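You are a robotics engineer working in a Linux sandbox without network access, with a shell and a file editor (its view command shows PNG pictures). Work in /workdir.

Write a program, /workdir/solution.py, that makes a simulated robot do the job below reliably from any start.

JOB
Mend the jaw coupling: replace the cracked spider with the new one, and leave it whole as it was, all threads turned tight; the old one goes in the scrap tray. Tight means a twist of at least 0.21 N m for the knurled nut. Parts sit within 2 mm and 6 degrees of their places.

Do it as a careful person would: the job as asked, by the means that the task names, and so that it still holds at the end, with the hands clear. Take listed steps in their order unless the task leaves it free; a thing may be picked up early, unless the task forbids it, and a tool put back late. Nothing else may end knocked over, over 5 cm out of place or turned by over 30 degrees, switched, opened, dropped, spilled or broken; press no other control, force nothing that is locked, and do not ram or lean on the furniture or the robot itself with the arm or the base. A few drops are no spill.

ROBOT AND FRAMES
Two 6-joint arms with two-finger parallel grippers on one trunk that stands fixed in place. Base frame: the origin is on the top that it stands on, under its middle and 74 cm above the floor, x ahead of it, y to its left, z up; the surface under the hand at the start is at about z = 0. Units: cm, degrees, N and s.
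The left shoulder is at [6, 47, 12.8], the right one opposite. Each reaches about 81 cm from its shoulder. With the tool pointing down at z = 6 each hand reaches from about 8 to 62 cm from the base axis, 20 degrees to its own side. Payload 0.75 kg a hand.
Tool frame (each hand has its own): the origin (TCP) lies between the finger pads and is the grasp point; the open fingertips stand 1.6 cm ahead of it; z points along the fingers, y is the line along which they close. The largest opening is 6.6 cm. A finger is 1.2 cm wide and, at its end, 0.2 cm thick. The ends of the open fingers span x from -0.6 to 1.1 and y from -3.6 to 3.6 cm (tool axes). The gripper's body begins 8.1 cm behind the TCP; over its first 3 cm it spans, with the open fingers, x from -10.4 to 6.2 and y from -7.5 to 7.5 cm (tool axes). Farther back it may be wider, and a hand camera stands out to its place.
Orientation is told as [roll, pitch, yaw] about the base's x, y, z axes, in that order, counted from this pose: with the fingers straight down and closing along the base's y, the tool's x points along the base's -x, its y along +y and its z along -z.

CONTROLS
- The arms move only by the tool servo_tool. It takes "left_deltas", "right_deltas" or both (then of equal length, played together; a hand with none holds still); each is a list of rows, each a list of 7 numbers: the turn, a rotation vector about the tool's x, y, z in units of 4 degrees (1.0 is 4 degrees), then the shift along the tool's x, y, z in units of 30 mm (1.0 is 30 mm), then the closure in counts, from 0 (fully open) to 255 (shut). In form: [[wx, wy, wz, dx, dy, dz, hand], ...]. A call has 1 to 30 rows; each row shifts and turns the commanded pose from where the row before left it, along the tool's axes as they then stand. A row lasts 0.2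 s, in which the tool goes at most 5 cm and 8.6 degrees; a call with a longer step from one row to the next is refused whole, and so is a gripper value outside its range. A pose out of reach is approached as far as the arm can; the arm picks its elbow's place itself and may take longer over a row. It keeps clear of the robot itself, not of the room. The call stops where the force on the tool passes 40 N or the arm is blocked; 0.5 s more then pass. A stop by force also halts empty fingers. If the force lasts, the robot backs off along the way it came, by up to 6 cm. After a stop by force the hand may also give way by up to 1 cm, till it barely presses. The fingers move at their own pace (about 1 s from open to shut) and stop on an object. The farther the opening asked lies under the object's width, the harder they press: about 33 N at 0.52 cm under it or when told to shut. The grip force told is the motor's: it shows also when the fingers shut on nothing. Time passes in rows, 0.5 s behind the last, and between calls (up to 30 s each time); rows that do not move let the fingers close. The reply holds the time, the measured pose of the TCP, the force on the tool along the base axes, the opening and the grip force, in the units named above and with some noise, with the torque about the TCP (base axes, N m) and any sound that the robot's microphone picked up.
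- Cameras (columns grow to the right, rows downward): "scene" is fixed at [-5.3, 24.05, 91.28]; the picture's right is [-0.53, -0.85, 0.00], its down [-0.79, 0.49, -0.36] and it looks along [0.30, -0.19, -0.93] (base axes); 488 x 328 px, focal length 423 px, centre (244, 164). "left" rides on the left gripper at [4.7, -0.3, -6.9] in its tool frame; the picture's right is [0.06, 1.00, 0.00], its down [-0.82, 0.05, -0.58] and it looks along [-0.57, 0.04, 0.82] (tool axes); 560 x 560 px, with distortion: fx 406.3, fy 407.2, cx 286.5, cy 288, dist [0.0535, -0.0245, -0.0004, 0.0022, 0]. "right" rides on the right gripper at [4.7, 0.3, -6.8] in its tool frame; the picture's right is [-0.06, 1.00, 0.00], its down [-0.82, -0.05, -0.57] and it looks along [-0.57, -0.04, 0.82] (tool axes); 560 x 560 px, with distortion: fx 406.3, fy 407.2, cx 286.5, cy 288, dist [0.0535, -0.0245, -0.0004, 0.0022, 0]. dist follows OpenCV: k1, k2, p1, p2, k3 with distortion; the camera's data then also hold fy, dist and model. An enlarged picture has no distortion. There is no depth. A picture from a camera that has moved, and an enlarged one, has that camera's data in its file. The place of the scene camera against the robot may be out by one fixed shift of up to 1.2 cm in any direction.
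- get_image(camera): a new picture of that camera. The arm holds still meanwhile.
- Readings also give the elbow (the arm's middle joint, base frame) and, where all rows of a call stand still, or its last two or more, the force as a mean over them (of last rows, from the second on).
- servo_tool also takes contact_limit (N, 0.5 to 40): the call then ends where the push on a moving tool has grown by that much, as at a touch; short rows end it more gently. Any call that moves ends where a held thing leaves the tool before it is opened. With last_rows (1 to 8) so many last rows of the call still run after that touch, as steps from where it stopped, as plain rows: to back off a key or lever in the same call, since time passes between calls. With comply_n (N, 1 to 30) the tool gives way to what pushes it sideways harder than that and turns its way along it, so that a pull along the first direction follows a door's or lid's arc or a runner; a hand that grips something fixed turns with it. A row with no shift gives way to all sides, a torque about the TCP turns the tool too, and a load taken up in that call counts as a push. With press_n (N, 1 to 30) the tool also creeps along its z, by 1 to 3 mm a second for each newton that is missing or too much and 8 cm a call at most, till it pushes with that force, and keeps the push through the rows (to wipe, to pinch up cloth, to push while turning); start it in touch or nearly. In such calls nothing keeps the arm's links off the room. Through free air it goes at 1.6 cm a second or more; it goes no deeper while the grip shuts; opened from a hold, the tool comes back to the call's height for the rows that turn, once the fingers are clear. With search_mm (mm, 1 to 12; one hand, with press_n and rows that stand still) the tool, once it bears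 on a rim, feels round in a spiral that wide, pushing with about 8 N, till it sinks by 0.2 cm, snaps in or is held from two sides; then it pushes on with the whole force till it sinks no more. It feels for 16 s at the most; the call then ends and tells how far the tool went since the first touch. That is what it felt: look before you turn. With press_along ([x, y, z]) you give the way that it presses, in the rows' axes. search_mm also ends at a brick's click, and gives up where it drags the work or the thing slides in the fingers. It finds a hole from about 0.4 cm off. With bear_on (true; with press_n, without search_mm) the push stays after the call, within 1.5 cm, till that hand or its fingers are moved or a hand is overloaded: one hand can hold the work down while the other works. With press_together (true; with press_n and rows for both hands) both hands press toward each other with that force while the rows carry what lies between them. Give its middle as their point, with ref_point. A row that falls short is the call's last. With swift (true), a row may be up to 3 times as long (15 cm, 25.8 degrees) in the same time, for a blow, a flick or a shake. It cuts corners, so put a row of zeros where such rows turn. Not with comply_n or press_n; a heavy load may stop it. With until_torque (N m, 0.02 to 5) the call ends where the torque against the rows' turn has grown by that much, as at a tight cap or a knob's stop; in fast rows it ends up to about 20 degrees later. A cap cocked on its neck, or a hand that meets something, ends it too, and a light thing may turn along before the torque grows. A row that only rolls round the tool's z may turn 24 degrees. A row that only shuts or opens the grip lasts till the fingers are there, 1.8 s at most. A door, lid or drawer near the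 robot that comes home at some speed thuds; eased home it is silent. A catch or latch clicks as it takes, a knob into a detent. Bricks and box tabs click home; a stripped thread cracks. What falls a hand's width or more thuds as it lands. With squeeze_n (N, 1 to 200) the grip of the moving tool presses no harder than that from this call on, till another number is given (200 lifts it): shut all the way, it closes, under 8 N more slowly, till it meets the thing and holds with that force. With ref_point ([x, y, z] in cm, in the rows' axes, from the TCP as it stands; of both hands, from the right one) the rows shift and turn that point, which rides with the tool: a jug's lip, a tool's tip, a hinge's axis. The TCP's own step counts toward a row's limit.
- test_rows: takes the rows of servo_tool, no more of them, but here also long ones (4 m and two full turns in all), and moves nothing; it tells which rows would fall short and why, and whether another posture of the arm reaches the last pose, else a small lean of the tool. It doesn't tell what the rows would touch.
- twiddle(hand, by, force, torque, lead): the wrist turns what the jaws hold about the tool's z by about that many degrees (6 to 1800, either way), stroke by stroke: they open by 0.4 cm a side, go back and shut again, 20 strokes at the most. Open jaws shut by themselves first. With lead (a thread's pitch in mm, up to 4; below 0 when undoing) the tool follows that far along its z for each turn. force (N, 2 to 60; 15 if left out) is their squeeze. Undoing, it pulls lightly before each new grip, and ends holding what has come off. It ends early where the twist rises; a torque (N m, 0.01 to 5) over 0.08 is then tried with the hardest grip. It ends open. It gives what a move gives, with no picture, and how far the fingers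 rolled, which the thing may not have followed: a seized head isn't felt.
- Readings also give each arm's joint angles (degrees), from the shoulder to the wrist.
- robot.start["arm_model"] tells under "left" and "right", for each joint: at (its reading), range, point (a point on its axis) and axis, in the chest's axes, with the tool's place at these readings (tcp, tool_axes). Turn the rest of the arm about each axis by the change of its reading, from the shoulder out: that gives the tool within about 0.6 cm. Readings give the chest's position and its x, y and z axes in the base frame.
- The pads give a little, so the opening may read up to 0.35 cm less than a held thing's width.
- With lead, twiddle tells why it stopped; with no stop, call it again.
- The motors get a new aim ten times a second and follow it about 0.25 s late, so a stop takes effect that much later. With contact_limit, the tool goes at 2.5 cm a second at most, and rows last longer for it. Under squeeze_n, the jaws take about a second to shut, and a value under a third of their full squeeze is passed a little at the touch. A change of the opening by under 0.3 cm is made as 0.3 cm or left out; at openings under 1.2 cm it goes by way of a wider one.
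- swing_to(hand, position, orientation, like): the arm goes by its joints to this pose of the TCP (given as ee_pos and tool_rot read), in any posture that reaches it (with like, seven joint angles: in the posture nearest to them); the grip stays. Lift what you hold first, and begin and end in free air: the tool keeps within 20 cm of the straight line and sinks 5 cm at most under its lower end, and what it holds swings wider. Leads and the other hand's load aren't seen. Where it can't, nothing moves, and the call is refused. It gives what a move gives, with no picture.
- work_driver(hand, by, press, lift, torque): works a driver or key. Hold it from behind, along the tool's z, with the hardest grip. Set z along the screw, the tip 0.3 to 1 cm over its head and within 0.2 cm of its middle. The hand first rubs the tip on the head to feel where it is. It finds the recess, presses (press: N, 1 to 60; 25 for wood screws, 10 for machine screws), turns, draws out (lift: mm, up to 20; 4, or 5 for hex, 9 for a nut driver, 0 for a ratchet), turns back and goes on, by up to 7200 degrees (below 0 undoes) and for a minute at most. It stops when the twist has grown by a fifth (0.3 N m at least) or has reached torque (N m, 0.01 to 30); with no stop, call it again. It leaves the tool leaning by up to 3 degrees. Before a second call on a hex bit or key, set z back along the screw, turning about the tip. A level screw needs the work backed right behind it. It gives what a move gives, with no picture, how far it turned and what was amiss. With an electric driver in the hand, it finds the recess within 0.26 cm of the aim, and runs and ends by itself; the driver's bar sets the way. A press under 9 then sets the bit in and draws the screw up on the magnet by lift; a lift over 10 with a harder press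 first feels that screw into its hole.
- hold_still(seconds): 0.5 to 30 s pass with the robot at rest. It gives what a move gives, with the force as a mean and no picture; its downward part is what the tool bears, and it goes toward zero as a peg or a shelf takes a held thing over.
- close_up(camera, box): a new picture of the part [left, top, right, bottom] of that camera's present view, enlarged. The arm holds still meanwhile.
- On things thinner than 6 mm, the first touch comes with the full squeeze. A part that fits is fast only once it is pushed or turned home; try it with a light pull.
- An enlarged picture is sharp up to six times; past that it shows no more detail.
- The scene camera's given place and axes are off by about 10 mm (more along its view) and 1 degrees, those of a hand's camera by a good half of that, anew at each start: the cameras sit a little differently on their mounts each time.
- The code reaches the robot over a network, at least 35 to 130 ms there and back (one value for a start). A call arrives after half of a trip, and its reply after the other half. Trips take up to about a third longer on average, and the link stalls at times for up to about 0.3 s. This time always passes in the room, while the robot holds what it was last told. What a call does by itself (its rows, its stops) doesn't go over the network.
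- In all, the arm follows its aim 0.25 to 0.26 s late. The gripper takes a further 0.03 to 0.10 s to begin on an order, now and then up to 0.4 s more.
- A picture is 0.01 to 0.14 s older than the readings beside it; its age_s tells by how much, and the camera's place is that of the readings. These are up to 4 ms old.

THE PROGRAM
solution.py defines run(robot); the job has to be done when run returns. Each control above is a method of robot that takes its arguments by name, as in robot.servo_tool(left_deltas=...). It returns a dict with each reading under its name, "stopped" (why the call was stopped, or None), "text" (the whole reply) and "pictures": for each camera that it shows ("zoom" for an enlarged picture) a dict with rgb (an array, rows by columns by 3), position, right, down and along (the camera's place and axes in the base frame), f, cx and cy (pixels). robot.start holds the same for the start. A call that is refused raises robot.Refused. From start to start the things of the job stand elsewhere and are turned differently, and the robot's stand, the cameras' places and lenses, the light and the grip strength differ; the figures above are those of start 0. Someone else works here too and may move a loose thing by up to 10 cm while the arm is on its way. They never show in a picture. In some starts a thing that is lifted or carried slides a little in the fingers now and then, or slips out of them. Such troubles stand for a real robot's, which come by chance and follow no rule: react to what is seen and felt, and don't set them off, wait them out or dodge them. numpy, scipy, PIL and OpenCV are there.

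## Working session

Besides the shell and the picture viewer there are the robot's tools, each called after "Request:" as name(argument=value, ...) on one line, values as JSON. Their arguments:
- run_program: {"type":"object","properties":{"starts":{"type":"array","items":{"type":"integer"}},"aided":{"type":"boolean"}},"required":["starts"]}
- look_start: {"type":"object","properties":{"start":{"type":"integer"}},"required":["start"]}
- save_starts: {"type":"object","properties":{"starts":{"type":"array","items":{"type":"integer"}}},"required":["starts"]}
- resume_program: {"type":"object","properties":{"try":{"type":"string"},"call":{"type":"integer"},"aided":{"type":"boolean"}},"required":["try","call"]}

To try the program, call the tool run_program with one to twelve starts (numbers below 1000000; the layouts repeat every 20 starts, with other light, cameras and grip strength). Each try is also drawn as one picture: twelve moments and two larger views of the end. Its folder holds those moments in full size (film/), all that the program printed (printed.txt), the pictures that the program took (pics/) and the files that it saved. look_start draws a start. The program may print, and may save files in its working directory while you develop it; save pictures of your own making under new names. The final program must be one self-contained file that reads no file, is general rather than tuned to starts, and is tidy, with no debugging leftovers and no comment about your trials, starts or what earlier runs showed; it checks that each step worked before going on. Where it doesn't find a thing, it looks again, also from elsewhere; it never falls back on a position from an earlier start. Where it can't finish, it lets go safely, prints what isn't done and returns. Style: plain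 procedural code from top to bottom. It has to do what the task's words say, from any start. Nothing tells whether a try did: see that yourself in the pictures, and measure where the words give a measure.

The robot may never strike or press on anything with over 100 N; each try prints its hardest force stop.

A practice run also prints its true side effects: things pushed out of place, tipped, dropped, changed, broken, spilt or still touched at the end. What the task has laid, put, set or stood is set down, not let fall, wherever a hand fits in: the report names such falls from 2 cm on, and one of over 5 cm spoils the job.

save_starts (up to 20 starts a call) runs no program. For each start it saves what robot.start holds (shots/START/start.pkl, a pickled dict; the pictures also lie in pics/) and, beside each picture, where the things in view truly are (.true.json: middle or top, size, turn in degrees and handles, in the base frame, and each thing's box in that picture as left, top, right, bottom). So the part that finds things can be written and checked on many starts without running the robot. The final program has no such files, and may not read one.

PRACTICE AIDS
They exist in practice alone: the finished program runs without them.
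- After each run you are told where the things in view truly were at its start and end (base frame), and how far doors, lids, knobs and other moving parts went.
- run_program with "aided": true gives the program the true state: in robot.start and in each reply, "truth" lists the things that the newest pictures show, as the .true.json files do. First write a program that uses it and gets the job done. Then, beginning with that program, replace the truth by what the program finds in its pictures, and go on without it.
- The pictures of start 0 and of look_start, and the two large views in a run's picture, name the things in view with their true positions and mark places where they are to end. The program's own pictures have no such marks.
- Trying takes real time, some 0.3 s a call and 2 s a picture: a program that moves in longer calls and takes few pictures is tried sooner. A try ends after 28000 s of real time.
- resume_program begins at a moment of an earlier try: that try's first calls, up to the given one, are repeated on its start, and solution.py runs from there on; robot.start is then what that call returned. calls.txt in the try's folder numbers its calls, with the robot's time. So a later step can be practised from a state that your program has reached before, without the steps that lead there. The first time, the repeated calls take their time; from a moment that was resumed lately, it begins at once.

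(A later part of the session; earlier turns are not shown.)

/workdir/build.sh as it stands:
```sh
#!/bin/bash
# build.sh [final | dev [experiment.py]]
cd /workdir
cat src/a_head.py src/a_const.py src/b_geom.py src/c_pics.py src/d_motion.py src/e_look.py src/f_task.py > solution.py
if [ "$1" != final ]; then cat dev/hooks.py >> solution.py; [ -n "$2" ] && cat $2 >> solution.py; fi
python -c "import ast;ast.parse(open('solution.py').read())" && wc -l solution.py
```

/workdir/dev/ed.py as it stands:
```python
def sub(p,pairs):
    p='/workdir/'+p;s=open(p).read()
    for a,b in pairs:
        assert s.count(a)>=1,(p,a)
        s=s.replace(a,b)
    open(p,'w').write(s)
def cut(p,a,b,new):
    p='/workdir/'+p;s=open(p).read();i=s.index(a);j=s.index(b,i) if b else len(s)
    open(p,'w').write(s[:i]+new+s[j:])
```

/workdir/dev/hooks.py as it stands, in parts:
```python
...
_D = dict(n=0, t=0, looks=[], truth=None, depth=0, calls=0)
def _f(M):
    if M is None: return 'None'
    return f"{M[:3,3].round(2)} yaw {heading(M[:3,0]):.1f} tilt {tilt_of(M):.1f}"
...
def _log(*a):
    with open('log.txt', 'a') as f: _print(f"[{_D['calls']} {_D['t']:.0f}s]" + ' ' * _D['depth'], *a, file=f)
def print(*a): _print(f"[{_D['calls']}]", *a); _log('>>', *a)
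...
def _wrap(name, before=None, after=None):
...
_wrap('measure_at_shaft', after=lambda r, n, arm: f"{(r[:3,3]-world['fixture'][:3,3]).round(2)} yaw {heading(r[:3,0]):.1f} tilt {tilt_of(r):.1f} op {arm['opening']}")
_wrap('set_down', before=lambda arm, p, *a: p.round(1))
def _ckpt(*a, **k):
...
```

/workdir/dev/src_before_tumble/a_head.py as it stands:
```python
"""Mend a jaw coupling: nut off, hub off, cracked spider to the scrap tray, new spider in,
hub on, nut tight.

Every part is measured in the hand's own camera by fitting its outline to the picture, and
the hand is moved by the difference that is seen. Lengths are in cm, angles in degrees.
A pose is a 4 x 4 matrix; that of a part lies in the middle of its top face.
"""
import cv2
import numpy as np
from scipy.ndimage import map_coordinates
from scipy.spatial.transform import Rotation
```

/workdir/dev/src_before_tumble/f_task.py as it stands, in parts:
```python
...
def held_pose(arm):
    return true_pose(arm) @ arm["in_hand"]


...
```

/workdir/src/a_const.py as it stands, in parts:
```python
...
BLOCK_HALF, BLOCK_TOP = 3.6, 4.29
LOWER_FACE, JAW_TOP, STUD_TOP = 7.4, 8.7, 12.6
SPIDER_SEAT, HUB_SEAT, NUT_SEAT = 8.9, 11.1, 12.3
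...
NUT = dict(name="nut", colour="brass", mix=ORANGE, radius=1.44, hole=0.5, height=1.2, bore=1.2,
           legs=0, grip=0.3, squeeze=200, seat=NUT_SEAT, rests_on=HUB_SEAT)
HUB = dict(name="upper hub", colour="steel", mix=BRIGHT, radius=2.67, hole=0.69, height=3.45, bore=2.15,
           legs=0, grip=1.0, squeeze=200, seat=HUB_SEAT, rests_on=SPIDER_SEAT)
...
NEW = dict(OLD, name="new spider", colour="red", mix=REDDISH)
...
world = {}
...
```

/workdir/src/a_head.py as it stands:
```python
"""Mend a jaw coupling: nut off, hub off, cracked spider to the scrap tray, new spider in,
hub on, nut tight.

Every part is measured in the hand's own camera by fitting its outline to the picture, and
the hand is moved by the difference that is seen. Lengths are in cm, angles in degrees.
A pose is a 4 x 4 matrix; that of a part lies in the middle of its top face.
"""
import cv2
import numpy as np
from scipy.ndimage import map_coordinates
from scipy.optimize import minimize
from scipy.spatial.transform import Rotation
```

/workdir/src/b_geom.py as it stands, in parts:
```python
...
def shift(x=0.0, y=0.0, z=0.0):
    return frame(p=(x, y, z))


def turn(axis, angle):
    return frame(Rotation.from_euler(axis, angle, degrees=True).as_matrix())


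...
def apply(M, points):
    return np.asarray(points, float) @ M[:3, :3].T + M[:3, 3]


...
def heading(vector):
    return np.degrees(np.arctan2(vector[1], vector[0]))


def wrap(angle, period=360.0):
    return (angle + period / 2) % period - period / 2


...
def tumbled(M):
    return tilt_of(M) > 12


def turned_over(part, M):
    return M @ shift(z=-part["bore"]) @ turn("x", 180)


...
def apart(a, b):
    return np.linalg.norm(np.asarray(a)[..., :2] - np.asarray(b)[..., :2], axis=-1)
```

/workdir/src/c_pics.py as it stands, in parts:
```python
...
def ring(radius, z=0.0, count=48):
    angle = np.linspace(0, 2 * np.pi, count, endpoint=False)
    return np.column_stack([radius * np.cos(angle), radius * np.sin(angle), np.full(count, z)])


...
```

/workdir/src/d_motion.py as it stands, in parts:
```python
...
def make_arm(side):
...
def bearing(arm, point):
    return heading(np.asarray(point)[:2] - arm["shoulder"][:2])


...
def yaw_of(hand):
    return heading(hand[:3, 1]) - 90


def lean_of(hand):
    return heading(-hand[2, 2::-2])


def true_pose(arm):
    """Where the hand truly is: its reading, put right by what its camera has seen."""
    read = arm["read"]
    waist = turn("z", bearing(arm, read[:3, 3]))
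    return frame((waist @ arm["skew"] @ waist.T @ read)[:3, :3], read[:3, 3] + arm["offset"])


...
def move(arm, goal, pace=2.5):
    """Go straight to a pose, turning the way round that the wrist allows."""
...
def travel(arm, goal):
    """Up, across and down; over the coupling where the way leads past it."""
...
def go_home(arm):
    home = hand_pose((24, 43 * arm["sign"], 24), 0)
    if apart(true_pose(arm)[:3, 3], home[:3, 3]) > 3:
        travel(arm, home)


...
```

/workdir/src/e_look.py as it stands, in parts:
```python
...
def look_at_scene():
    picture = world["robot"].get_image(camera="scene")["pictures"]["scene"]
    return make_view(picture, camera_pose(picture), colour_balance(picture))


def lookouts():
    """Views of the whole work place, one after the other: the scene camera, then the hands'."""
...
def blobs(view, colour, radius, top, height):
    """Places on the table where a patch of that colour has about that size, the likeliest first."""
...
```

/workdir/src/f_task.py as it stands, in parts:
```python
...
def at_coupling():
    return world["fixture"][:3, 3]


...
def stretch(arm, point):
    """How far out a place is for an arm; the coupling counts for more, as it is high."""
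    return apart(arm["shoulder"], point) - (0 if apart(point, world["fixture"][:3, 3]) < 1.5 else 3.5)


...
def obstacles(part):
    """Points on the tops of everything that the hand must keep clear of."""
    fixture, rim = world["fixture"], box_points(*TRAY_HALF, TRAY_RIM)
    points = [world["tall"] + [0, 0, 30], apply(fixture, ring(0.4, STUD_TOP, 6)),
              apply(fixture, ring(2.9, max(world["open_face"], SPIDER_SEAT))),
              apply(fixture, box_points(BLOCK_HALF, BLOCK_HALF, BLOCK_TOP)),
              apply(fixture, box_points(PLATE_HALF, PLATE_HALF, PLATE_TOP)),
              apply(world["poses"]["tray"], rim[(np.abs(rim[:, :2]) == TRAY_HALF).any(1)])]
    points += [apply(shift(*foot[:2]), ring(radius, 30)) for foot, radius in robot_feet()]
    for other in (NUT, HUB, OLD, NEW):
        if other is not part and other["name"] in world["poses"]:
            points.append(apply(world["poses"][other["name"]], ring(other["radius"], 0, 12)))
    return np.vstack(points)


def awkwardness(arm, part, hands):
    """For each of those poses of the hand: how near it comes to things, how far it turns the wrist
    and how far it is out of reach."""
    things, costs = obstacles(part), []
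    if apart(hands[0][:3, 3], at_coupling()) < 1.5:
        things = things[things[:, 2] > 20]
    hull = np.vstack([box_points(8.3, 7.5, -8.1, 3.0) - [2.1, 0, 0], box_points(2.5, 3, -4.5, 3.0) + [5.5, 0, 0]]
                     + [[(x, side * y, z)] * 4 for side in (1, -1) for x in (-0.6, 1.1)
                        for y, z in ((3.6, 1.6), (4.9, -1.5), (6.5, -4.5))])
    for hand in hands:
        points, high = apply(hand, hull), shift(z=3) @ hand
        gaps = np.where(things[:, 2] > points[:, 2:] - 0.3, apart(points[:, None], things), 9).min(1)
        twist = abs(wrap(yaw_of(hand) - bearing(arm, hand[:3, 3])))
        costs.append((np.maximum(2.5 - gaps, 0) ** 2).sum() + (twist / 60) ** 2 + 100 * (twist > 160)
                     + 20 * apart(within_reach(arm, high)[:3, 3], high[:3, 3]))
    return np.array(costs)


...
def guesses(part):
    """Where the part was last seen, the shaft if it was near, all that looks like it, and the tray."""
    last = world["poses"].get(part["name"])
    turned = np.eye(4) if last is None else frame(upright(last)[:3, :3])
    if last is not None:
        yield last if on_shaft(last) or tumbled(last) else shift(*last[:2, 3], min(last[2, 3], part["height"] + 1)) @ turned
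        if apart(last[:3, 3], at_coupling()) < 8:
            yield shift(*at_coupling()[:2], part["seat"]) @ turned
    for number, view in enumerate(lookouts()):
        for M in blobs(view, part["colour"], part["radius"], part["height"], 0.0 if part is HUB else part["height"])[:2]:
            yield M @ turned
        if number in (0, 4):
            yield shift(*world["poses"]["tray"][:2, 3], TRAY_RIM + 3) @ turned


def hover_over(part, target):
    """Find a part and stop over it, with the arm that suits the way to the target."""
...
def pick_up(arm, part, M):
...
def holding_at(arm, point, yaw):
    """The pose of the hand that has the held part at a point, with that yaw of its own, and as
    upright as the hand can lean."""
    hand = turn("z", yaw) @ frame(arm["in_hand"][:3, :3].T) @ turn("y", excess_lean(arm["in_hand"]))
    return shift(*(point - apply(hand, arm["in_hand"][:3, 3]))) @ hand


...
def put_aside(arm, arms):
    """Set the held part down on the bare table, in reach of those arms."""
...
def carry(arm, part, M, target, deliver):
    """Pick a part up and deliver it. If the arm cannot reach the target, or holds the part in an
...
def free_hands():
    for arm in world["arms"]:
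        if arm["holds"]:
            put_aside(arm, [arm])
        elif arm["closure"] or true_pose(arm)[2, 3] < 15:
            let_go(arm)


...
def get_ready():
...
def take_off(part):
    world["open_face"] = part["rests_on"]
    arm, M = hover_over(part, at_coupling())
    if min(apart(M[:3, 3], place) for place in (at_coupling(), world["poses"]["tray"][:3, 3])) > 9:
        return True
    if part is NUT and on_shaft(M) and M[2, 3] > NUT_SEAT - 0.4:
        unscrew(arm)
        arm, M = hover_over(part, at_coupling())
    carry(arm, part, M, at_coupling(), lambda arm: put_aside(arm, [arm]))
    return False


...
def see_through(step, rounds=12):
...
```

```bash
cd /workdir && python - <<'E'
exec(open('dev/ed.py').read())
sub('src/f_task.py',[
('''apply(fixture, ring(0.4, STUD_TOP, 6)),
              apply(fixture, ring(2.9, max(world["open_face"], SPIDER_SEAT))),''','''apply(fixture, ring(0.4, STUD_TOP, 6)), apply(fixture, ring(2.9, STUD_TOP)),'''),
('''    things, costs = obstacles(part), []
    if apart(hands[0][:3, 3], at_coupling()) < 1.5:
        things = things[things[:, 2] > 20]
''','''    things, off_axis, costs = obstacles(part), apart(hands[0][:3, 3], at_coupling()), []
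    if off_axis < BLOCK_HALF:
        things = things[(things[:, 2] > 20) | (apart(things, at_coupling()) < 0.5) & (off_axis > 1.2)]
'''),
('''    for number, view in enumerate(lookouts()):
        for M in blobs(view, part["colour"], part["radius"], part["height"], 0.0 if part is HUB else part["height"])[:2]:
            yield M @ turned
        if number in (0, 4):
''','''    for number, view in enumerate(lookouts()):
        for M in blobs(view, part["colour"], part["radius"], part["height"], 0.0 if part is HUB else part["height"])[:2]:
            yield M @ turned
        if number == 0:
'''),
(' and M[2, 3] > NUT_SEAT - 0.4:',':'),
])
sub('dev/hooks.py',[("_wrap('set_down',","_wrap('match_shape', after=lambda r, n, v, part, place, floor: f\"{_f(r[0])} toward {heading(r[0][:3,2]):.0f} q {r[1]:.2f} floor {floor}\")\n_wrap('let_go', before=lambda arm: _f(held_pose(arm)) + f\" lean {lean_of(true_pose(arm)):.0f}\" if arm['holds'] else '')\n_wrap('set_down',")])
E
cat > dev/xdrop.py <<'E'
import random
def _true(part):
    key = {'nut': 'knurled nut', 'upper hub': 'upper coupling hub'}.get(part['name'], part['name'])
    for t in _D['truth'] or []:
        if t['name'] == key: return t
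def _drop(arm, part, rnd):
    a = rnd.uniform(100, 280) if arm['side'] == 'right' else rnd.uniform(80, 260)
    out = apply(turn('z', a), [1, 0, 0]); top = STUD_TOP + part['height'] + 0.8
    yaw = heading(held_pose(arm)[:3, 0]) + wrap(bearing(arm, at_coupling()) - yaw_of(true_pose(arm)))
    travel(arm, holding_at(arm, at_coupling() + [0, 0, top + 0.5] + rnd.uniform(0, 2.5) * out, yaw))
    _D['drop'] = rnd.choice([1, 2, 2, 3, 3, 4] if part is not HUB else [1, 3, 4, 4, 5])
    try: move(arm, shift(*(15 * out)) @ true_pose(arm))
    except Mishap: pass
    _D['drop'] = None
    free_hands(); world['robot'].hold_still(seconds=3); go_home(arm); look_at_scene(); t = _true(part)
    if not t or t['centre'][2] < -1: print('LOST', part['name']); return False
    _log('DROP', part['name'], t); return t
def _recover(part, t0):
    c0 = _D['calls']; note = ''
    for n in range(8):
        try:
            free_hands()
            arm, M = hover_over(part, at_coupling()); t = _true(part)
            if part is NUT and t and t['tilt'] > 160 and not tumbled(M) and M[2, 3] < 1.7 and apart(M[:3, 3], at_coupling()) > 11:
                world['poses']['nut'] = turned_over(NUT, M); note += ' flip'; continue
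            if not tumbled(M) and min(apart(M[:3, 3], at_coupling()), apart(M[:3, 3], world['poses']['tray'][:3, 3])) > 9 and stretch(arm, at_coupling()) < 57.3 and -1 < arm['lean'] < 20:
                if t0: print(part['name'], t0['centre'], t0['tilt'], '-> tilt', t and t['tilt'], 'rounds', n, note, 'from call', c0)
                return arm, M
            carry(arm, part, M, at_coupling(), lambda arm: put_aside(arm, [arm]))
        except Mishap as m: _log('mishap', m); note += ' M'
        except Unfinished as m: note += str(m); break
    print('FAILED', part['name'], t0 and (t0['centre'], t0['tilt']), note, 'from call', c0)
    return None, None
def _experiment(robot):
    _D['max_calls'] = 1500
    rnd = random.Random(SEED + int(abs(robot.start['left_ee_pos'][0] * 1000 + robot.start['right_ee_pos'][1] * 77777)))
    world.clear(); world.update(robot=robot, poses={}, open_face=HUB_SEAT); world['arms'] = [make_arm('right'), make_arm('left')]
    get_ready()
    for part, n in ((NUT, 3), (NEW, 3), (HUB, 2)):
        if part is not NEW: see_through(lambda: take_off(part))
        t = None
        for i in range(n + 1):
            arm, M = _recover(part, t)
            if arm is None or i == n: break
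            try:
                pick_up(arm, part, M); t = _drop(arm, part, rnd)
            except Mishap as m: _log('mishap', m); t = None; continue
            if not t: break
SEED = 1
E
./build.sh dev dev/xdrop.py
```

```text
1669 solution.py
```

Request:
run_program(starts=[0,1,3,4,6,7,9,10], aided=true)

```text
start 0: the program ran to its end; ended at 594 s after 458 calls; force stops 0; side effects: wc hub on the floor; picture: runs/022_start0/film.png
truly, at the start (base frame, cm): new spider middle [21.5, -6.6, 0.8], turned 156.0 degrees; upper coupling hub middle [29.0, 5.0, 9.4], turned -90.0 degrees; knurled nut middle [29.0, 5.0, 11.7], turned -90.0 degrees; cracked spider middle [29.0, 5.0, 8.2], turned -90.0 degrees; scrap top [25.7, 23.2, 0.4], turned -53.0 degrees; scrap tray middle [25.7, 23.2, 1.5], turned -53.0 degrees; leaflet middle [53.0, 9.4, 13.3], turned -103.0 degrees
truly, at the end (base frame, cm): upper coupling hub middle [112.1, -210.2, -71.3], turned -97.0 degrees; knurled nut middle [28.1, -3.6, 0.6], turned -177.0 degrees; cracked spider middle [29.0, 4.9, 8.2], turned -91.0 degrees; scrap top [25.7, 23.2, 0.4], turned -53.0 degrees; scrap tray middle [25.7, 23.2, 1.5], turned -53.0 degrees
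[344] FAILED nut ([28.1, -3.6, 0.6], 0)  M M M M M M M M from call 193
[377] LOST new spider
[458] LOST upper hub

start 1: the program ran to its end; ended at 427 s after 314 calls; force stops 0; side effects: none; picture: runs/022_start1/film.png
truly, at the start (base frame, cm): new spider middle [19.8, -20.6, 0.8], turned 111.0 degrees; upper coupling hub middle [34.0, -5.0, 9.4], turned -90.0 degrees; knurled nut middle [34.0, -5.0, 11.7], turned -90.0 degrees; cracked spider middle [34.0, -5.0, 8.2], turned -90.0 degrees; scrap top [30.7, 17.1, 0.4], turned -59.0 degrees; scrap tray middle [30.7, 17.1, 1.5], turned -59.0 degrees; leaflet middle [57.0, -5.9, 13.3], turned -108.0 degrees
truly, at the end (base frame, cm): 
[187] LOST nut
[213] LOST new spider
[240] Trying again: the upper hub slipped out of the fingers.
[314] LOST upper hub

start 3: the program ran to its end; ended at 773 s after 543 calls; force stops 0; side effects: none; picture: runs/022_start3/film.png
truly, at the start (base frame, cm): new spider middle [20.4, -11.6, 0.8], turned 135.0 degrees; upper coupling hub middle [29.0, 0.0, 9.4], turned -90.0 degrees; knurled nut middle [29.0, 0.0, 11.7], turned -90.0 degrees; cracked spider middle [29.0, 0.0, 8.2], turned -90.0 degrees; scrap top [29.2, 16.4, 0.4], turned -92.0 degrees; scrap tray middle [29.2, 16.4, 1.5], turned -92.0 degrees; leaflet middle [53.9, 5.5, 13.3], turned -100.0 degrees
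truly, at the end (base frame, cm): new spider middle [23.6, 5.8, 1.8], turned 56.0 degrees; upper coupling hub middle [31.1, 20.6, 3.1], turned -39.0 degrees; knurled nut middle [16.0, 6.7, 0.6], turned 123.0 degrees; cracked spider middle [29.0, 0.0, 8.2], turned -90.0 degrees; scrap top [29.6, 16.4, 0.4], turned -93.0 degrees; scrap tray middle [29.6, 16.4, 1.5], turned -93.0 degrees; leaflet middle [55.5, 5.8, 13.3], turned -97.0 degrees
[273] new spider [24.2, -14.6, 0.8] 0 -> tilt 0 rounds 0  from call 267
[310] new spider [28.4, -15.0, 0.8] 0 -> tilt 0 rounds 0  from call 307
[390] FAILED new spider ([23.6, 5.8, 1.8], 180) the new spider is nowhere to be seen from call 337
[543] FAILED upper hub ([31.1, 20.6, 3.1], 90) the upper hub is nowhere to be seen from call 467

start 4: the program ran to its end; ended at 720 s after 537 calls; force stops 0; side effects: wc hub was dropped, not set down; wc nut was dropped, not set down; picture: runs/022_start4/film.png
truly, at the start (base frame, cm): new spider middle [22.8, -13.6, 0.8], turned 95.0 degrees; upper coupling hub middle [19.0, 0.0, 9.4], turned -90.0 degrees; knurled nut middle [19.0, 0.0, 11.7], turned -90.0 degrees; cracked spider middle [19.0, 0.0, 8.2], turned -90.0 degrees; scrap top [23.3, 24.4, 0.4], turned -62.0 degrees; leaflet middle [47.6, -3.9, 13.3], turned -82.0 degrees; scrap tray middle [23.3, 24.4, 1.5], turned -62.0 degrees
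truly, at the end (base frame, cm): 
[196] nut [8.2, 6.1, 0.6] 0 -> tilt 0 rounds 0  from call 189
[231] nut [-0.8, -7.1, 0.6] 0 -> tilt 0 rounds 0  from call 225
[355] new spider [20.6, -11.2, 2.7] 90 -> tilt 180 rounds 1  from call 310
[387] new spider [0.6, 11.3, 0.8] 180 -> tilt 180 rounds 0  from call 376
[459] new spider [7.9, 7.7, 0.8] 180 -> tilt 180 rounds 1  from call 410
[537] LOST upper hub

start 6: the program ran to its end; ended at 689 s after 514 calls; force stops 0; side effects: wc spider on the floor; wc nut on the floor; wc nut was dropped, not set down; wc hub was dropped, not set down; picture: runs/022_start6/film.png
truly, at the start (base frame, cm): new spider middle [15.5, -22.0, 0.8], turned 64.0 degrees; upper coupling hub middle [29.0, -10.0, 9.4], turned -90.0 degrees; knurled nut middle [29.0, -10.0, 11.7], turned -90.0 degrees; cracked spider middle [29.0, -10.0, 8.2], turned -90.0 degrees; scrap top [27.8, 8.1, 0.4], turned -68.0 degrees; leaflet middle [55.4, -2.2, 13.3], turned -105.0 degrees; scrap tray middle [27.8, 8.1, 1.5], turned -68.0 degrees
truly, at the end (base frame, cm): 
[130] Trying again: the nut does not come off.
[221] LOST nut
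[263] new spider [32.7, -33.2, 0.8] 0 -> tilt 0 rounds 0  from call 252
[281] LOST new spider
[493] upper hub [6.2, -22.5, 1.7] 180 -> tilt 0 rounds 4  M from call 349
[514] LOST upper hub

start 7: the program ran to its end; ended at 817 s after 653 calls; force stops 0; side effects: none; picture: runs/022_start7/film.png
truly, at the start (base frame, cm): new spider middle [26.0, -16.6, 0.8], turned -153.0 degrees; upper coupling hub middle [34.0, -5.0, 9.4], turned -90.0 degrees; knurled nut middle [34.0, -5.0, 11.7], turned -90.0 degrees; cracked spider middle [34.0, -5.0, 8.2], turned -90.0 degrees; scrap top [24.4, 17.9, 0.4], turned -74.0 degrees; scrap tray middle [24.4, 17.9, 1.5], turned -74.0 degrees; leaflet middle [59.5, -7.9, 13.3], turned -81.0 degrees
truly, at the end (base frame, cm): new spider middle [29.0, -25.0, 2.8], turned -103.0 degrees; upper coupling hub middle [34.0, -5.0, 9.4], turned -89.0 degrees; knurled nut middle [33.8, -21.6, 0.6], turned 104.0 degrees; scrap top [24.4, 17.9, 0.4], turned -74.0 degrees; scrap tray middle [24.4, 17.9, 1.5], turned -74.0 degrees; leaflet middle [61.8, -13.8, 13.3], turned -76.0 degrees
[143] Trying again: the nut does not come off.
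[234] nut [24.6, -0.5, 0.6] 0 -> tilt 0 rounds 0  from call 227
[344] nut [22.1, -12.2, 0.6] 180 -> tilt 0 rounds 3  flip from call 252
[583] FAILED new spider ([29.0, -25.0, 2.8], 90)  M M M M M M M M from call 429
[653] CRASH Unfinished('the upper hub is nowhere to be seen')

start 9: the program ran to its end; ended at 786 s after 549 calls; force stops 0; side effects: wc spider on the floor; picture: runs/022_start9/film.png
truly, at the start (base frame, cm): new spider middle [18.2, -28.1, 0.8], turned 122.0 degrees; upper coupling hub middle [24.0, -5.0, 9.4], turned -90.0 degrees; knurled nut middle [24.0, -5.0, 11.7], turned -90.0 degrees; cracked spider middle [24.0, -5.0, 8.2], turned -90.0 degrees; scrap top [19.0, 18.8, 0.4], turned -98.0 degrees; leaflet middle [48.1, -16.1, 13.3], turned -96.0 degrees; scrap tray middle [19.0, 18.8, 1.5], turned -98.0 degrees
truly, at the end (base frame, cm): upper coupling hub middle [16.3, 8.2, 2.7], turned 156.0 degrees; knurled nut middle [22.4, -19.2, 0.6], turned -36.0 degrees; cracked spider middle [24.0, -5.0, 8.2], turned -90.0 degrees; scrap top [19.0, 19.1, 0.4], turned -98.0 degrees; scrap tray middle [19.0, 19.1, 1.5], turned -98.0 degrees; leaflet middle [50.2, -21.7, 13.3], turned -96.0 degrees
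[194] nut [10.9, -8.3, 0.6] 0 -> tilt 0 rounds 0  from call 187
[291] nut [10.8, -0.3, 0.6] 180 -> tilt 0 rounds 3  flip from call 218
[354] nut [17.2, -13.2, 0.6] 0 -> tilt 0 rounds 1  from call 314
[384] LOST new spider
[549] FAILED upper hub ([16.3, 8.2, 2.7], 90) the upper hub is nowhere to be seen from call 449

start 10: the program ran to its end; ended at 841 s after 574 calls; force stops 7, the hardest at 53 N; side effects: none; picture: runs/022_start10/film.png
truly, at the start (base frame, cm): new spider middle [17.0, -14.8, 0.8], turned 110.0 degrees; upper coupling hub middle [24.0, 5.0, 9.4], turned -90.0 degrees; knurled nut middle [24.0, 5.0, 11.7], turned -90.0 degrees; cracked spider middle [24.0, 5.0, 8.2], turned -90.0 degrees; scrap top [21.7, 22.9, 0.4], turned -86.0 degrees; leaflet middle [48.2, 6.7, 13.3], turned -101.0 degrees; scrap tray middle [21.7, 22.9, 1.5], turned -86.0 degrees
truly, at the end (base frame, cm): new spider middle [5.8, 6.4, 0.8], turned -104.0 degrees; upper coupling hub middle [2.9, 13.1, 2.5], turned 175.0 degrees; knurled nut middle [21.6, 11.1, 1.6], turned -40.0 degrees; cracked spider middle [24.0, 5.0, 8.2], turned -90.0 degrees; scrap top [21.7, 22.9, 0.4], turned -86.0 degrees; scrap tray middle [21.7, 22.9, 1.5], turned -86.0 degrees
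[135] Trying again: the nut slipped out of the fingers.
[303] FAILED nut ([21.6, 11.1, 1.6], 180)  M M M M M M M M from call 218
[340] new spider [14.0, 9.4, 0.8] 180 -> tilt 180 rounds 0  from call 332
[370] new spider [5.7, 6.2, 0.8] 180 -> tilt 180 rounds 0  from call 364
[574] FAILED upper hub ([2.9, 13.1, 2.5], 54)  M Mthe upper hub is nowhere to be seen from call 458
```

```bash
cd /workdir && ls && wc -l src/*.py && cat build.sh && ls runs | tail -30
```

```text
build.sh
dev
pics
runs
shots
solution.py
src
start0
   61 src/a_const.py
   13 src/a_head.py
   61 src/b_geom.py
  291 src/c_pics.py
  229 src/d_motion.py
  298 src/e_look.py
  550 src/f_task.py
 1503 total
#!/bin/bash
# build.sh [final | dev [experiment.py]]
cd /workdir
cat src/a_head.py src/a_const.py src/b_geom.py src/c_pics.py src/d_motion.py src/e_look.py src/f_task.py > solution.py
if [ "$1" != final ]; then cat dev/hooks.py >> solution.py; [ -n "$2" ] && cat $2 >> solution.py; fi
python -c "import ast;ast.parse(open('solution.py').read())" && wc -l solution.py
020_start10
020_start17
020_start2
020_start3
020_start4
020_start5
020_start6
020_start7
020_start8
020_start9
021_start0
021_start1
021_start10
021_start17
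021_start2
021_start3
021_start4
021_start5
021_start6
021_start7
021_start8
021_start9
022_start0
022_start1
022_start10
022_start3
022_start4
022_start6
022_start7
022_start9
```

```bash
cd /workdir && cat src/a_head.py src/a_const.py src/b_geom.py src/c_pics.py
```

```text
"""Mend a jaw coupling: nut off, hub off, cracked spider to the scrap tray, new spider in,
hub on, nut tight.

Every part is measured in the hand's own camera by fitting its outline to the picture, and
the hand is moved by the difference that is seen. Lengths are in cm, angles in degrees.
A pose is a 4 x 4 matrix; that of a part lies in the middle of its top face.
"""
import cv2
import numpy as np
from scipy.ndimage import map_coordinates
from scipy.optimize import minimize
from scipy.spatial.transform import Rotation

# Mixes of red, green, blue and warmth that show an edge, and ranges of hue, saturation and value.
BRIGHT = np.array([1, 1, 1, 0]) / 3
GREENISH = np.array([-1.0, 1.0, 0.0, 0.0])
REDDISH = np.array([1.0, -1.0, 0.0, 0.0])
ORANGE = np.array([1.0, 0.0, -1.0, 0.0])
WARMTH = np.array([0.0, 0.0, 0.0, 1.0])
COLOURS = {
    "table": ((188, 224), (0.1, 0.45), (0.25, 0.85)),
    "white": ((0, 360), (0.0, 0.24), (0.58, 9.0)),
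    "steel": ((0, 360), (0.0, 0.14), (0.2, 9.0)),
    "green": ((150, 186), (0.42, 1.0), (0.1, 0.7)),
    "yellow": ((34, 56), (0.5, 1.0), (0.25, 9.0)),
    "brass": ((31, 62), (0.35, 1.0), (0.12, 9.0)),
    "brown": ((14, 34), (0.45, 1.0), (0.08, 0.55)),
    "red": ((-14, 13), (0.45, 1.0), (0.15, 9.0)),
    "dark": ((0, 360), (0.0, 1.0), (0.0, 0.25)),
}

# The fixture, from the middle of its foot, and the scrap tray.
PLATE_HALF, PLATE_TOP = 6.57, 0.8
BLOCK_HALF, BLOCK_TOP = 3.6, 4.29
LOWER_FACE, JAW_TOP, STUD_TOP = 7.4, 8.7, 12.6
SPIDER_SEAT, HUB_SEAT, NUT_SEAT = 8.9, 11.1, 12.3
THREAD_LENGTH = 0.7
TIGHT, TIGHTEN_TO = 0.21, 0.33
TRAY_HALF, TRAY_RIM, TRAY_FLOOR = (7.5, 6.0), 3.0, 0.4

# The parts. bore is how far the hole reaches down, grip how far under the top the pads take hold.
# A spider is soft, so it is squeezed only lightly (N).
SPIDER_LEG = [(1.15, -0.32, 0), (2.62, -0.62, 0), (2.82, -0.46, 0), (2.82, 0.46, 0), (2.62, 0.62, 0), (1.15, 0.32, 0)]
HUB_JAW = [(1.25, -0.3, 0), (2.62, -0.62, 0), (2.62, 0.62, 0), (1.25, 0.3, 0)]
NUT = dict(name="nut", colour="brass", mix=ORANGE, radius=1.44, hole=0.5, height=1.2, bore=1.2,
           legs=0, grip=0.3, squeeze=200, seat=NUT_SEAT, rests_on=HUB_SEAT)
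HUB = dict(name="upper hub", colour="steel", mix=BRIGHT, radius=2.67, hole=0.69, height=3.45, bore=2.15,
           legs=0, grip=1.0, squeeze=200, seat=HUB_SEAT, rests_on=SPIDER_SEAT)
OLD = dict(name="cracked spider", colour="brown", mix=ORANGE, radius=2.82, hole=0.68, height=1.5, bore=1.5,
           legs=6, grip=0.55, squeeze=7, seat=SPIDER_SEAT, rests_on=LOWER_FACE)
NEW = dict(OLD, name="new spider", colour="red", mix=REDDISH)

# The tip, inner and outer edge of a shut finger as its camera sees them, in the tool's frame.
FINGER_EDGES = [((0.72, 0, 1.606), (-0.03, 0, 1.606)),
                ((-0.362, 0.055, 1.0), (-2.397, 0.62, -4.5)),
                ((0.957, 0.462, 1.0), (1.441, 1.574, -1.5))]
WIDE_OPEN = 6.6
LEAN_LIMITS = (-40, 45)
WRIST_TO_TOOL, WRIST_REACH = 20.0, 59.6
DOWN = np.diag([-1.0, 1.0, -1.0, 1.0])

# The table top, cell by cell.
CELLS = np.stack(np.meshgrid(np.arange(0.0, 65), np.arange(-48.0, 49), [0.0], indexing="ij"), -1)[:, :, 0]

world = {}


class Mishap(Exception):
    """A step went wrong and can be tried again."""


class Unfinished(Exception):
    """The job cannot be finished."""


# ---------------------------------------------------------------- poses

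def frame(R=np.eye(3), p=(0, 0, 0)):
    M = np.eye(4)
    M[:3, :3], M[:3, 3] = R, p
    return M


def shift(x=0.0, y=0.0, z=0.0):
    return frame(p=(x, y, z))


def turn(axis, angle):
    return frame(Rotation.from_euler(axis, angle, degrees=True).as_matrix())


def inverse(M):
    return frame(M[:3, :3].T, -M[:3, :3].T @ M[:3, 3])


def apply(M, points):
    return np.asarray(points, float) @ M[:3, :3].T + M[:3, 3]


def difference(A, B):
    """The turn (radians) and shift that lead from pose A to pose B, along the base axes."""
    return np.r_[Rotation.from_matrix(B[:3, :3] @ A[:3, :3].T).as_rotvec(), B[:3, 3] - A[:3, 3]]


def displaced(M, change):
    return frame(Rotation.from_rotvec(change[:3]).as_matrix() @ M[:3, :3], M[:3, 3] + change[3:])


def heading(vector):
    return np.degrees(np.arctan2(vector[1], vector[0]))


def wrap(angle, period=360.0):
    return (angle + period / 2) % period - period / 2


def tilt_of(M):
    return np.degrees(np.arccos(np.clip(M[2, 2], -1, 1)))


def tumbled(M):
    return tilt_of(M) > 12


def turned_over(part, M):
    return M @ shift(z=-part["bore"]) @ turn("x", 180)


def upright(M):
    return shift(*M[:3, 3]) @ turn("z", heading(M[:3, 0]))


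def apart(a, b):
    return np.linalg.norm(np.asarray(a)[..., :2] - np.asarray(b)[..., :2], axis=-1)


# ---------------------------------------------------------------- pictures

def camera_pose(picture):
    u, _, vt = np.linalg.svd(np.column_stack([picture["right"], picture["down"], picture["along"]]))
    return frame(u @ vt, picture["position"])


def colour_balance(picture):
    """Gains that give the table top its usual colour."""
    rgb = cv2.GaussianBlur(picture["rgb"].astype(np.float32) / 255, (0, 0), 2)
    hue, sat, val = cv2.split(cv2.cvtColor(rgb, cv2.COLOR_RGB2HSV))
    table = (hue > 170) & (hue < 230) & (sat > 0.06) & (sat < 0.5) & (val > 0.2)
    if table.mean() < 0.03:
        return np.ones(3, np.float32)
    return np.float32([0.39, 0.455, 0.5]) / np.median(rgb[table], axis=0)


def make_view(picture, camera, balance):
    rgb = cv2.GaussianBlur(picture["rgb"].astype(np.float32) / 255, (0, 0), 0.7) * balance
    lens = np.array([[picture["f"], 0, picture["cx"] - 0.5],
                     [0, picture.get("fy", picture["f"]), picture["cy"] - 0.5], [0, 0, 1]])
    warmth = np.clip((rgb[..., 0] - rgb[..., 2]) / (rgb.sum(2) + 0.05), -0.1, 0.25)
    return dict(channels=np.dstack([rgb, warmth]), hsv=cv2.cvtColor(rgb, cv2.COLOR_RGB2HSV), camera=camera,
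                lens=lens, dist=np.array(picture.get("dist", np.zeros(5)), float),
                blind=np.zeros(rgb.shape[:2], np.uint8))


def project(view, points):
    P = apply(inverse(view["camera"]), np.atleast_2d(points))
    x, y = np.clip(P[:, :2] / np.maximum(P[:, 2:], 0.1), -5, 5).T
    k1, k2, p1, p2, k3 = view["dist"]
    r2 = np.minimum(x * x + y * y, 1.2)
    scale = 1 + r2 * (k1 + r2 * (k2 + r2 * k3))
    bent = np.column_stack([x * scale + 2 * p1 * x * y + p2 * (r2 + 2 * x * x),
                            y * scale + p1 * (r2 + 2 * y * y) + 2 * p2 * x * y])
    return bent * np.diag(view["lens"])[:2] + view["lens"][:2, 2]


def on_level(view, pixel, z):
    """Where the line of sight through a pixel meets the level z."""
    xy = cv2.undistortPoints(np.array([[pixel]], float), view["lens"], view["dist"])[0, 0]
    ray, eye = view["camera"][:3, :3] @ np.r_[xy, 1], view["camera"][:3, 3]
    return eye + ray * (z - eye[2]) / min(ray[2], -0.05)


def sample(image, pixels, outside=0):
    return map_coordinates(image, [pixels[..., 1], pixels[..., 0]], order=0, cval=outside)


def coloured(view, colour):
    """The pixels of that colour, leaving out those that the hand hides."""
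    hue_range, sat_range, val_range = COLOURS[colour]
    hue, sat, val = cv2.split(view["hsv"])
    return ((((hue - hue_range[0]) % 360 <= hue_range[1] - hue_range[0]) & (view["blind"] == 0)
             & (sat >= sat_range[0]) & (sat <= sat_range[1])
             & (val >= val_range[0]) & (val <= val_range[1]))).astype(np.uint8)


def share(view, colour, points):
    """What share of those points that are in sight has that colour."""
    pixels = project(view, points)
    in_sight = sample(view["blind"], pixels, outside=1) == 0
    return sample(coloured(view, colour), pixels)[in_sight].sum() / max(in_sight.sum(), 0.2 * len(pixels))


def ring(radius, z=0.0, count=48):
    angle = np.linspace(0, 2 * np.pi, count, endpoint=False)
    return np.column_stack([radius * np.cos(angle), radius * np.sin(angle), np.full(count, z)])


def silhouette(view, M, radius, height):
    points = apply(M, np.vstack([ring(radius), ring(radius, -height)]))
    return cv2.convexHull(project(view, points).round().astype(np.int32))


def without(view, outlines):
    """The same view, blind inside those outlines."""
    blind = np.zeros_like(view["blind"])
    for outline in outlines:
        cv2.fillPoly(blind, [outline], 1)
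    return dict(view, blind=view["blind"] | cv2.dilate(blind, np.ones((9, 9), np.uint8)))


def finger_covers(view, tool, opening):
    """The polygons that the two fingers take up in their own camera's picture."""
    covers = []
    for side in (1, -1):
        tip, inner, outer = [project(view, apply(tool, (np.array(edge) + [0, opening / 2, 0]) * [1, side, 1]))
                             for edge in FINGER_EDGES]
        corners = [tip[0] + 0.25 * (tip[0] - tip[1]), tip[1] + 0.2 * (tip[1] - tip[0]),
                   inner[0] + 3 * (inner[1] - inner[0]), [280 + side * 900, 1000],
                   outer[0] + 5 * (outer[1] - outer[0]), outer[0]]
        covers.append(np.round(corners).astype(np.int32))
    return covers


# ---------------------------------------------------------------- outlines
# An outline is an array with one row for each point: the point, its tangent, its outward
# normal, and the mix of the channels that is higher inside than outside.

def arc(radius, z, mix, count=60, centre=(0, 0)):
    out = ring(1, 0, count)
    return np.hstack([out * radius + [centre[0], centre[1], z], np.cross([0, 0, 1], out), out,
                      np.tile(mix, (count, 1))])


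def line(a, b, out, mix, count):
    a, b = np.array(a, float), np.array(b, float)
    along = np.linspace(0, 1, 2 * count + 1)[1::2, None]
    return np.hstack([a + along * (b - a), np.tile(np.r_[(b - a) / np.linalg.norm(b - a), out, mix], (count, 1))])


def facing(outline, eye):
    return ((eye - outline[:, :3]) * outline[:, 6:9]).sum(1) > 0


def behind(outline, eye, radius, low, high, norm=2):
    """The points that an upright cylinder (or, by the maximum norm, a block) hides from the eye."""
    part = (np.linspace(low, high, 10)[:, None] - eye[2]) / (outline[:, 2] - eye[2])
    passing = eye[:2] + part[..., None] * (outline[:, :2] - eye[:2])
    return ((part < 0.99) & (np.linalg.norm(passing, norm, axis=2) < radius)).any(0)


def finger_outline(opening):
    pieces = []
    for side in (1, -1):
        for (a, b), out, count in zip(FINGER_EDGES, ([0, -side, 0], [0, -side, 0], [1, 0, 0]), (6, 30, 20)):
            ends = (np.array([a, b]) + [0, opening / 2, 0]) * [1, side, 1]
            pieces.append(line(*ends, out, -BRIGHT, count))
    return np.vstack(pieces)


def fixture_outline(eye, face):
    """Plate, bolts and motor block, and the rim of the hub face that lies open at that height."""
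    plate, block = [], []
    for out in ring(1, 0, 4):
        along = np.cross([0, 0, 1], out)
        plate.append(arc(0.59, 1.06, BRIGHT, 16, 5.63 * (out + along)))
        if eye @ out < PLATE_HALF:
            middle = PLATE_HALF * out + [0, 0, PLATE_TOP]
            plate.append(line(middle - 6 * along, middle + 6 * along, out, -BRIGHT, 24))
        if eye @ out < BLOCK_HALF:
            middle = BLOCK_HALF * out + [0, 0, BLOCK_TOP]
            block.append(line(middle - 3 * along, middle + 3 * along, out, GREENISH, 20))
    plate = np.vstack(plate)
    outline = np.vstack([plate[~behind(plate, eye, BLOCK_HALF + 0.15, 1.2, BLOCK_TOP, np.inf)]] + block)
    outline = outline[~behind(outline, eye, 2.95, BLOCK_TOP, face + 1.5)]
    if face in (LOWER_FACE, HUB_SEAT):
        outline = np.vstack([outline, arc(HUB["radius"], face, BRIGHT)])
    return outline[~behind(outline, eye, 1.5 if face == HUB_SEAT else 0.7, face + 0.1, 13.0)]


def nut_silhouette(eye):
    """The far rim of the top and the near rim of the foot; its top may mirror light or dark."""
    outline = arc(NUT["radius"] + 0.03, -0.04, WARMTH, 90)
    outline[facing(outline, eye), 2] = 0.05 - NUT["height"]
    return outline


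def part_outline(eye, part, squash=1.0):
    """The top face's rim and its hole; of a spider, which may be squashed along its x, the edges
    that stand out against the ground."""
    if not part["legs"]:
        return np.vstack([arc(part["radius"], 0, part["mix"], 90), arc(part["hole"], 0, -part["mix"], 20)])
    corners, pieces = np.vstack([apply(turn("z", 60 * leg), SPIDER_LEG) for leg in range(6)]), []
    for a, b in zip(corners, np.roll(corners, -1, axis=0)):
        length = np.linalg.norm(b - a)
        if length > 0.4:
            pieces.append(line(a, b, np.cross(b - a, [0, 0, 1]) / length, part["mix"], int(7 * length)))
    rim = np.vstack(pieces)
    near = facing(rim, eye)
    foot = rim[near & (np.hypot(rim[:, 0], rim[:, 1]) > part["radius"] - 0.1)]
    foot[:, 2] = -part["height"]
    outline = np.vstack([rim[~near], foot])
    outline[:, 0] *= squash
    return outline


def convex_pieces(part):
    """The corners of the prisms that a part is made of."""
    def prism(corners, top, foot):
        return np.vstack([np.add(corners, [0, 0, -top]), np.add(corners, [0, 0, -foot])])

    pieces = [prism(ring(1.15 if part["legs"] else part["radius"], 0, 16), 0, part["bore"])]
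    pieces += [prism(apply(turn("z", 60 * leg), SPIDER_LEG), 0, part["height"]) for leg in range(part["legs"])]
    if part is HUB:
        pieces += [prism(apply(turn("z", angle), HUB_JAW), part["bore"], part["height"]) for angle in (0, 120, 240)]
    return pieces


def lowest(part, M):
    return apply(M, np.vstack(convex_pieces(part)))[:, 2].min()


# ---------------------------------------------------------------- fitting outlines to pictures

def find_edges(view, points, reach, either_way):
    """For outline points in the base frame: the edge pixel near each, the direction across it,
    whether it is in sight and whether an edge was found."""
    pixels = project(view, points[:, :3])
    along = project(view, points[:, :3] + 0.01 * points[:, 3:6]) - pixels
    out = project(view, points[:, :3] + 0.01 * points[:, 6:9]) - pixels
    across = along[:, ::-1] * [1, -1] / (np.linalg.norm(along, axis=1)[:, None] + 1e-9)
    across *= np.where((across * out).sum(1) < 0, -1, 1)[:, None]
    steps = np.arange(-reach - 1.5, reach + 1.6, 0.5)
    scan = (pixels[:, None] + steps[:, None] * across[:, None]).astype(np.float32)
    profile = cv2.remap(view["channels"], scan, None, cv2.INTER_LINEAR, borderMode=cv2.BORDER_REPLICATE)
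    profile = (profile * points[:, None, 9:]).sum(2)
    fall = (profile[:, :-4] - profile[:, 4:]) * (sample(view["blind"], scan[:, 2:-2], outside=1) == 0)
    fall = np.abs(fall) if either_way else fall
    row, best = np.arange(len(points)), fall[:, 1:-1].argmax(1) + 1
    before, peak, after = fall[row, best - 1], fall[row, best], fall[row, best + 1]
    offset = steps[2 + best] + np.clip(0.25 * (before - after) / np.minimum(before - 2 * peak + after, -1e-9), -0.5, 0.5)
    in_sight = sample(view["blind"], pixels, outside=1) == 0
    found = in_sight & (peak > 0.016) & (peak >= before) & (peak >= after)
    return pixels + offset[:, None] * across, across, in_sight, found


def fit(sightings, start, doubt, reaches, pivot=(0, 0, 0), either_way=False):
    """Refine a pose so that outlines lie on the edges of their pictures.

    sightings: pairs of a view and a function that gives the outline as seen from an eye.
    doubt: how far the start may be off in tilt, turn and place.
    either_way: edges count too where the outside is higher than the inside.
    Gives the pose and the share of the outline that lies on edges."""
    M = start @ shift(*pivot)
    prior, spread = M, np.r_[np.radians([doubt[0], doubt[0], doubt[1]]), [doubt[2]] * 3]
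    for reach in reaches:
        matches, in_sight = [], 0
        for view, outline_from in sightings:
            outline = outline_from(apply(inverse(M), view["camera"][:3, 3]) + pivot)
            local = outline[:, :3] - pivot
            placed = np.hstack([apply(M, local), outline[:, 3:6] @ M[:3, :3].T,
                                outline[:, 6:9] @ M[:3, :3].T, outline[:, 9:]])
            edges, across, seen, found = find_edges(view, placed, reach, either_way)
            matches.append((view, local[found], edges[found], across[found]))
            in_sight += seen.sum()

        def misses(pose):
            return np.concatenate([((project(view, apply(pose, local)) - edges) * across).sum(1)
                                   for view, local, edges, across in matches])

        miss = misses(M)
        if len(miss) < 20:
            return start, 0.0
        slope = np.column_stack([(misses(displaced(M, 1e-4 * e)) - miss) / 1e-4 for e in np.eye(6)])
        change, drift, noise = np.zeros(6), difference(prior, M), 0.5 + 0.35 * reach
        for width in (1.5, 0.8, 0.5, 0.35, 0.35):
            weight = 1 / (1 + ((miss + slope @ change) / (width * reach)) ** 2) ** 2 / noise ** 2
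            change = -np.linalg.solve(slope.T * weight @ slope + np.diag(spread ** -2.0),
                                      slope.T * weight @ miss + drift / spread ** 2)
        M = displaced(M, change)
    return M @ shift(*-np.array(pivot, float)), (np.abs(misses(M)) < 1.2).sum() / max(in_sight, 40)



def match_shape(view, part, place, floor):
    """The pose, tilted in any way, in which a part about on that floor best covers the patch of its
    colour that is seen toward a place. Gives the pose and how well the two overlap."""
    pieces, eye, size = convex_pieces(part), view["camera"][:3, 3], 2 * part["radius"]
    corners, cuts = np.vstack(pieces), np.cumsum([len(piece) for piece in pieces])[:-1]
    window = silhouette(view, shift(place[0], place[1], floor + size), part["radius"] + 1.0, size)
    left, top, width, height = np.clip(cv2.boundingRect(window), -600, 700)
    pixels = np.stack(np.meshgrid(np.arange(width) + left, np.arange(height) + top), -1)
    in_sight = 1 - sample(view["blind"], pixels, outside=1)
    _, labels = cv2.connectedComponents(cv2.morphologyEx(sample(coloured(view, part["colour"]), pixels),
                                                         cv2.MORPH_CLOSE, np.ones((5, 5), np.uint8)))
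    patch = np.uint8(labels == 1 + np.bincount(labels.ravel(), minlength=2)[1:].argmax())

    def pose(values):
        M = frame(Rotation.from_euler("ZYZ", values[3:], degrees=True).as_matrix()) @ shift(z=part["height"] / 2)
        z = floor + abs(values[2]) - apply(M, corners)[:, 2].min()
        return shift(*(eye + (place + [values[0], values[1], 0] - eye) * (z - eye[2]) / (place[2] - eye[2]))) @ M

    def mismatch(values):
        drawn = np.zeros_like(patch)
        for piece in np.split(np.int32(8 * (project(view, apply(pose(values), corners)) - [left, top])), cuts):
            cv2.fillConvexPoly(drawn, cv2.convexHull(piece), 1, shift=3)
        either = max(np.count_nonzero(drawn & in_sight | patch), 0.8 * np.count_nonzero(drawn), 1)
        return 1 - np.count_nonzero(drawn & patch) / either + 0.04 * abs(values[2])

    def refine(values, tries):
        simplex = values + np.vstack([np.zeros(6), np.diag([0.3, 0.3, 0.4, 15, 12, 12])])
        return minimize(mismatch, values, method="Nelder-Mead", options=dict(initial_simplex=simplex, maxfev=tries))

    tilts, spins = ((20, 90, 160), (0, 40, 80)) if part is HUB else ((20, 50, 90), (0, 30))
    rough = sorted((refine(np.array([0.0, 0, 0, toward, tilt, spin]), 50) for toward in range(0, 360, 45)
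                    for tilt in tilts for spin in spins), key=lambda result: result.fun)
    best = min((refine(refine(result.x, 200).x, 200) for result in rough[:6]), key=lambda result: result.fun)
    return pose(best.x), 1 - best.fun
```

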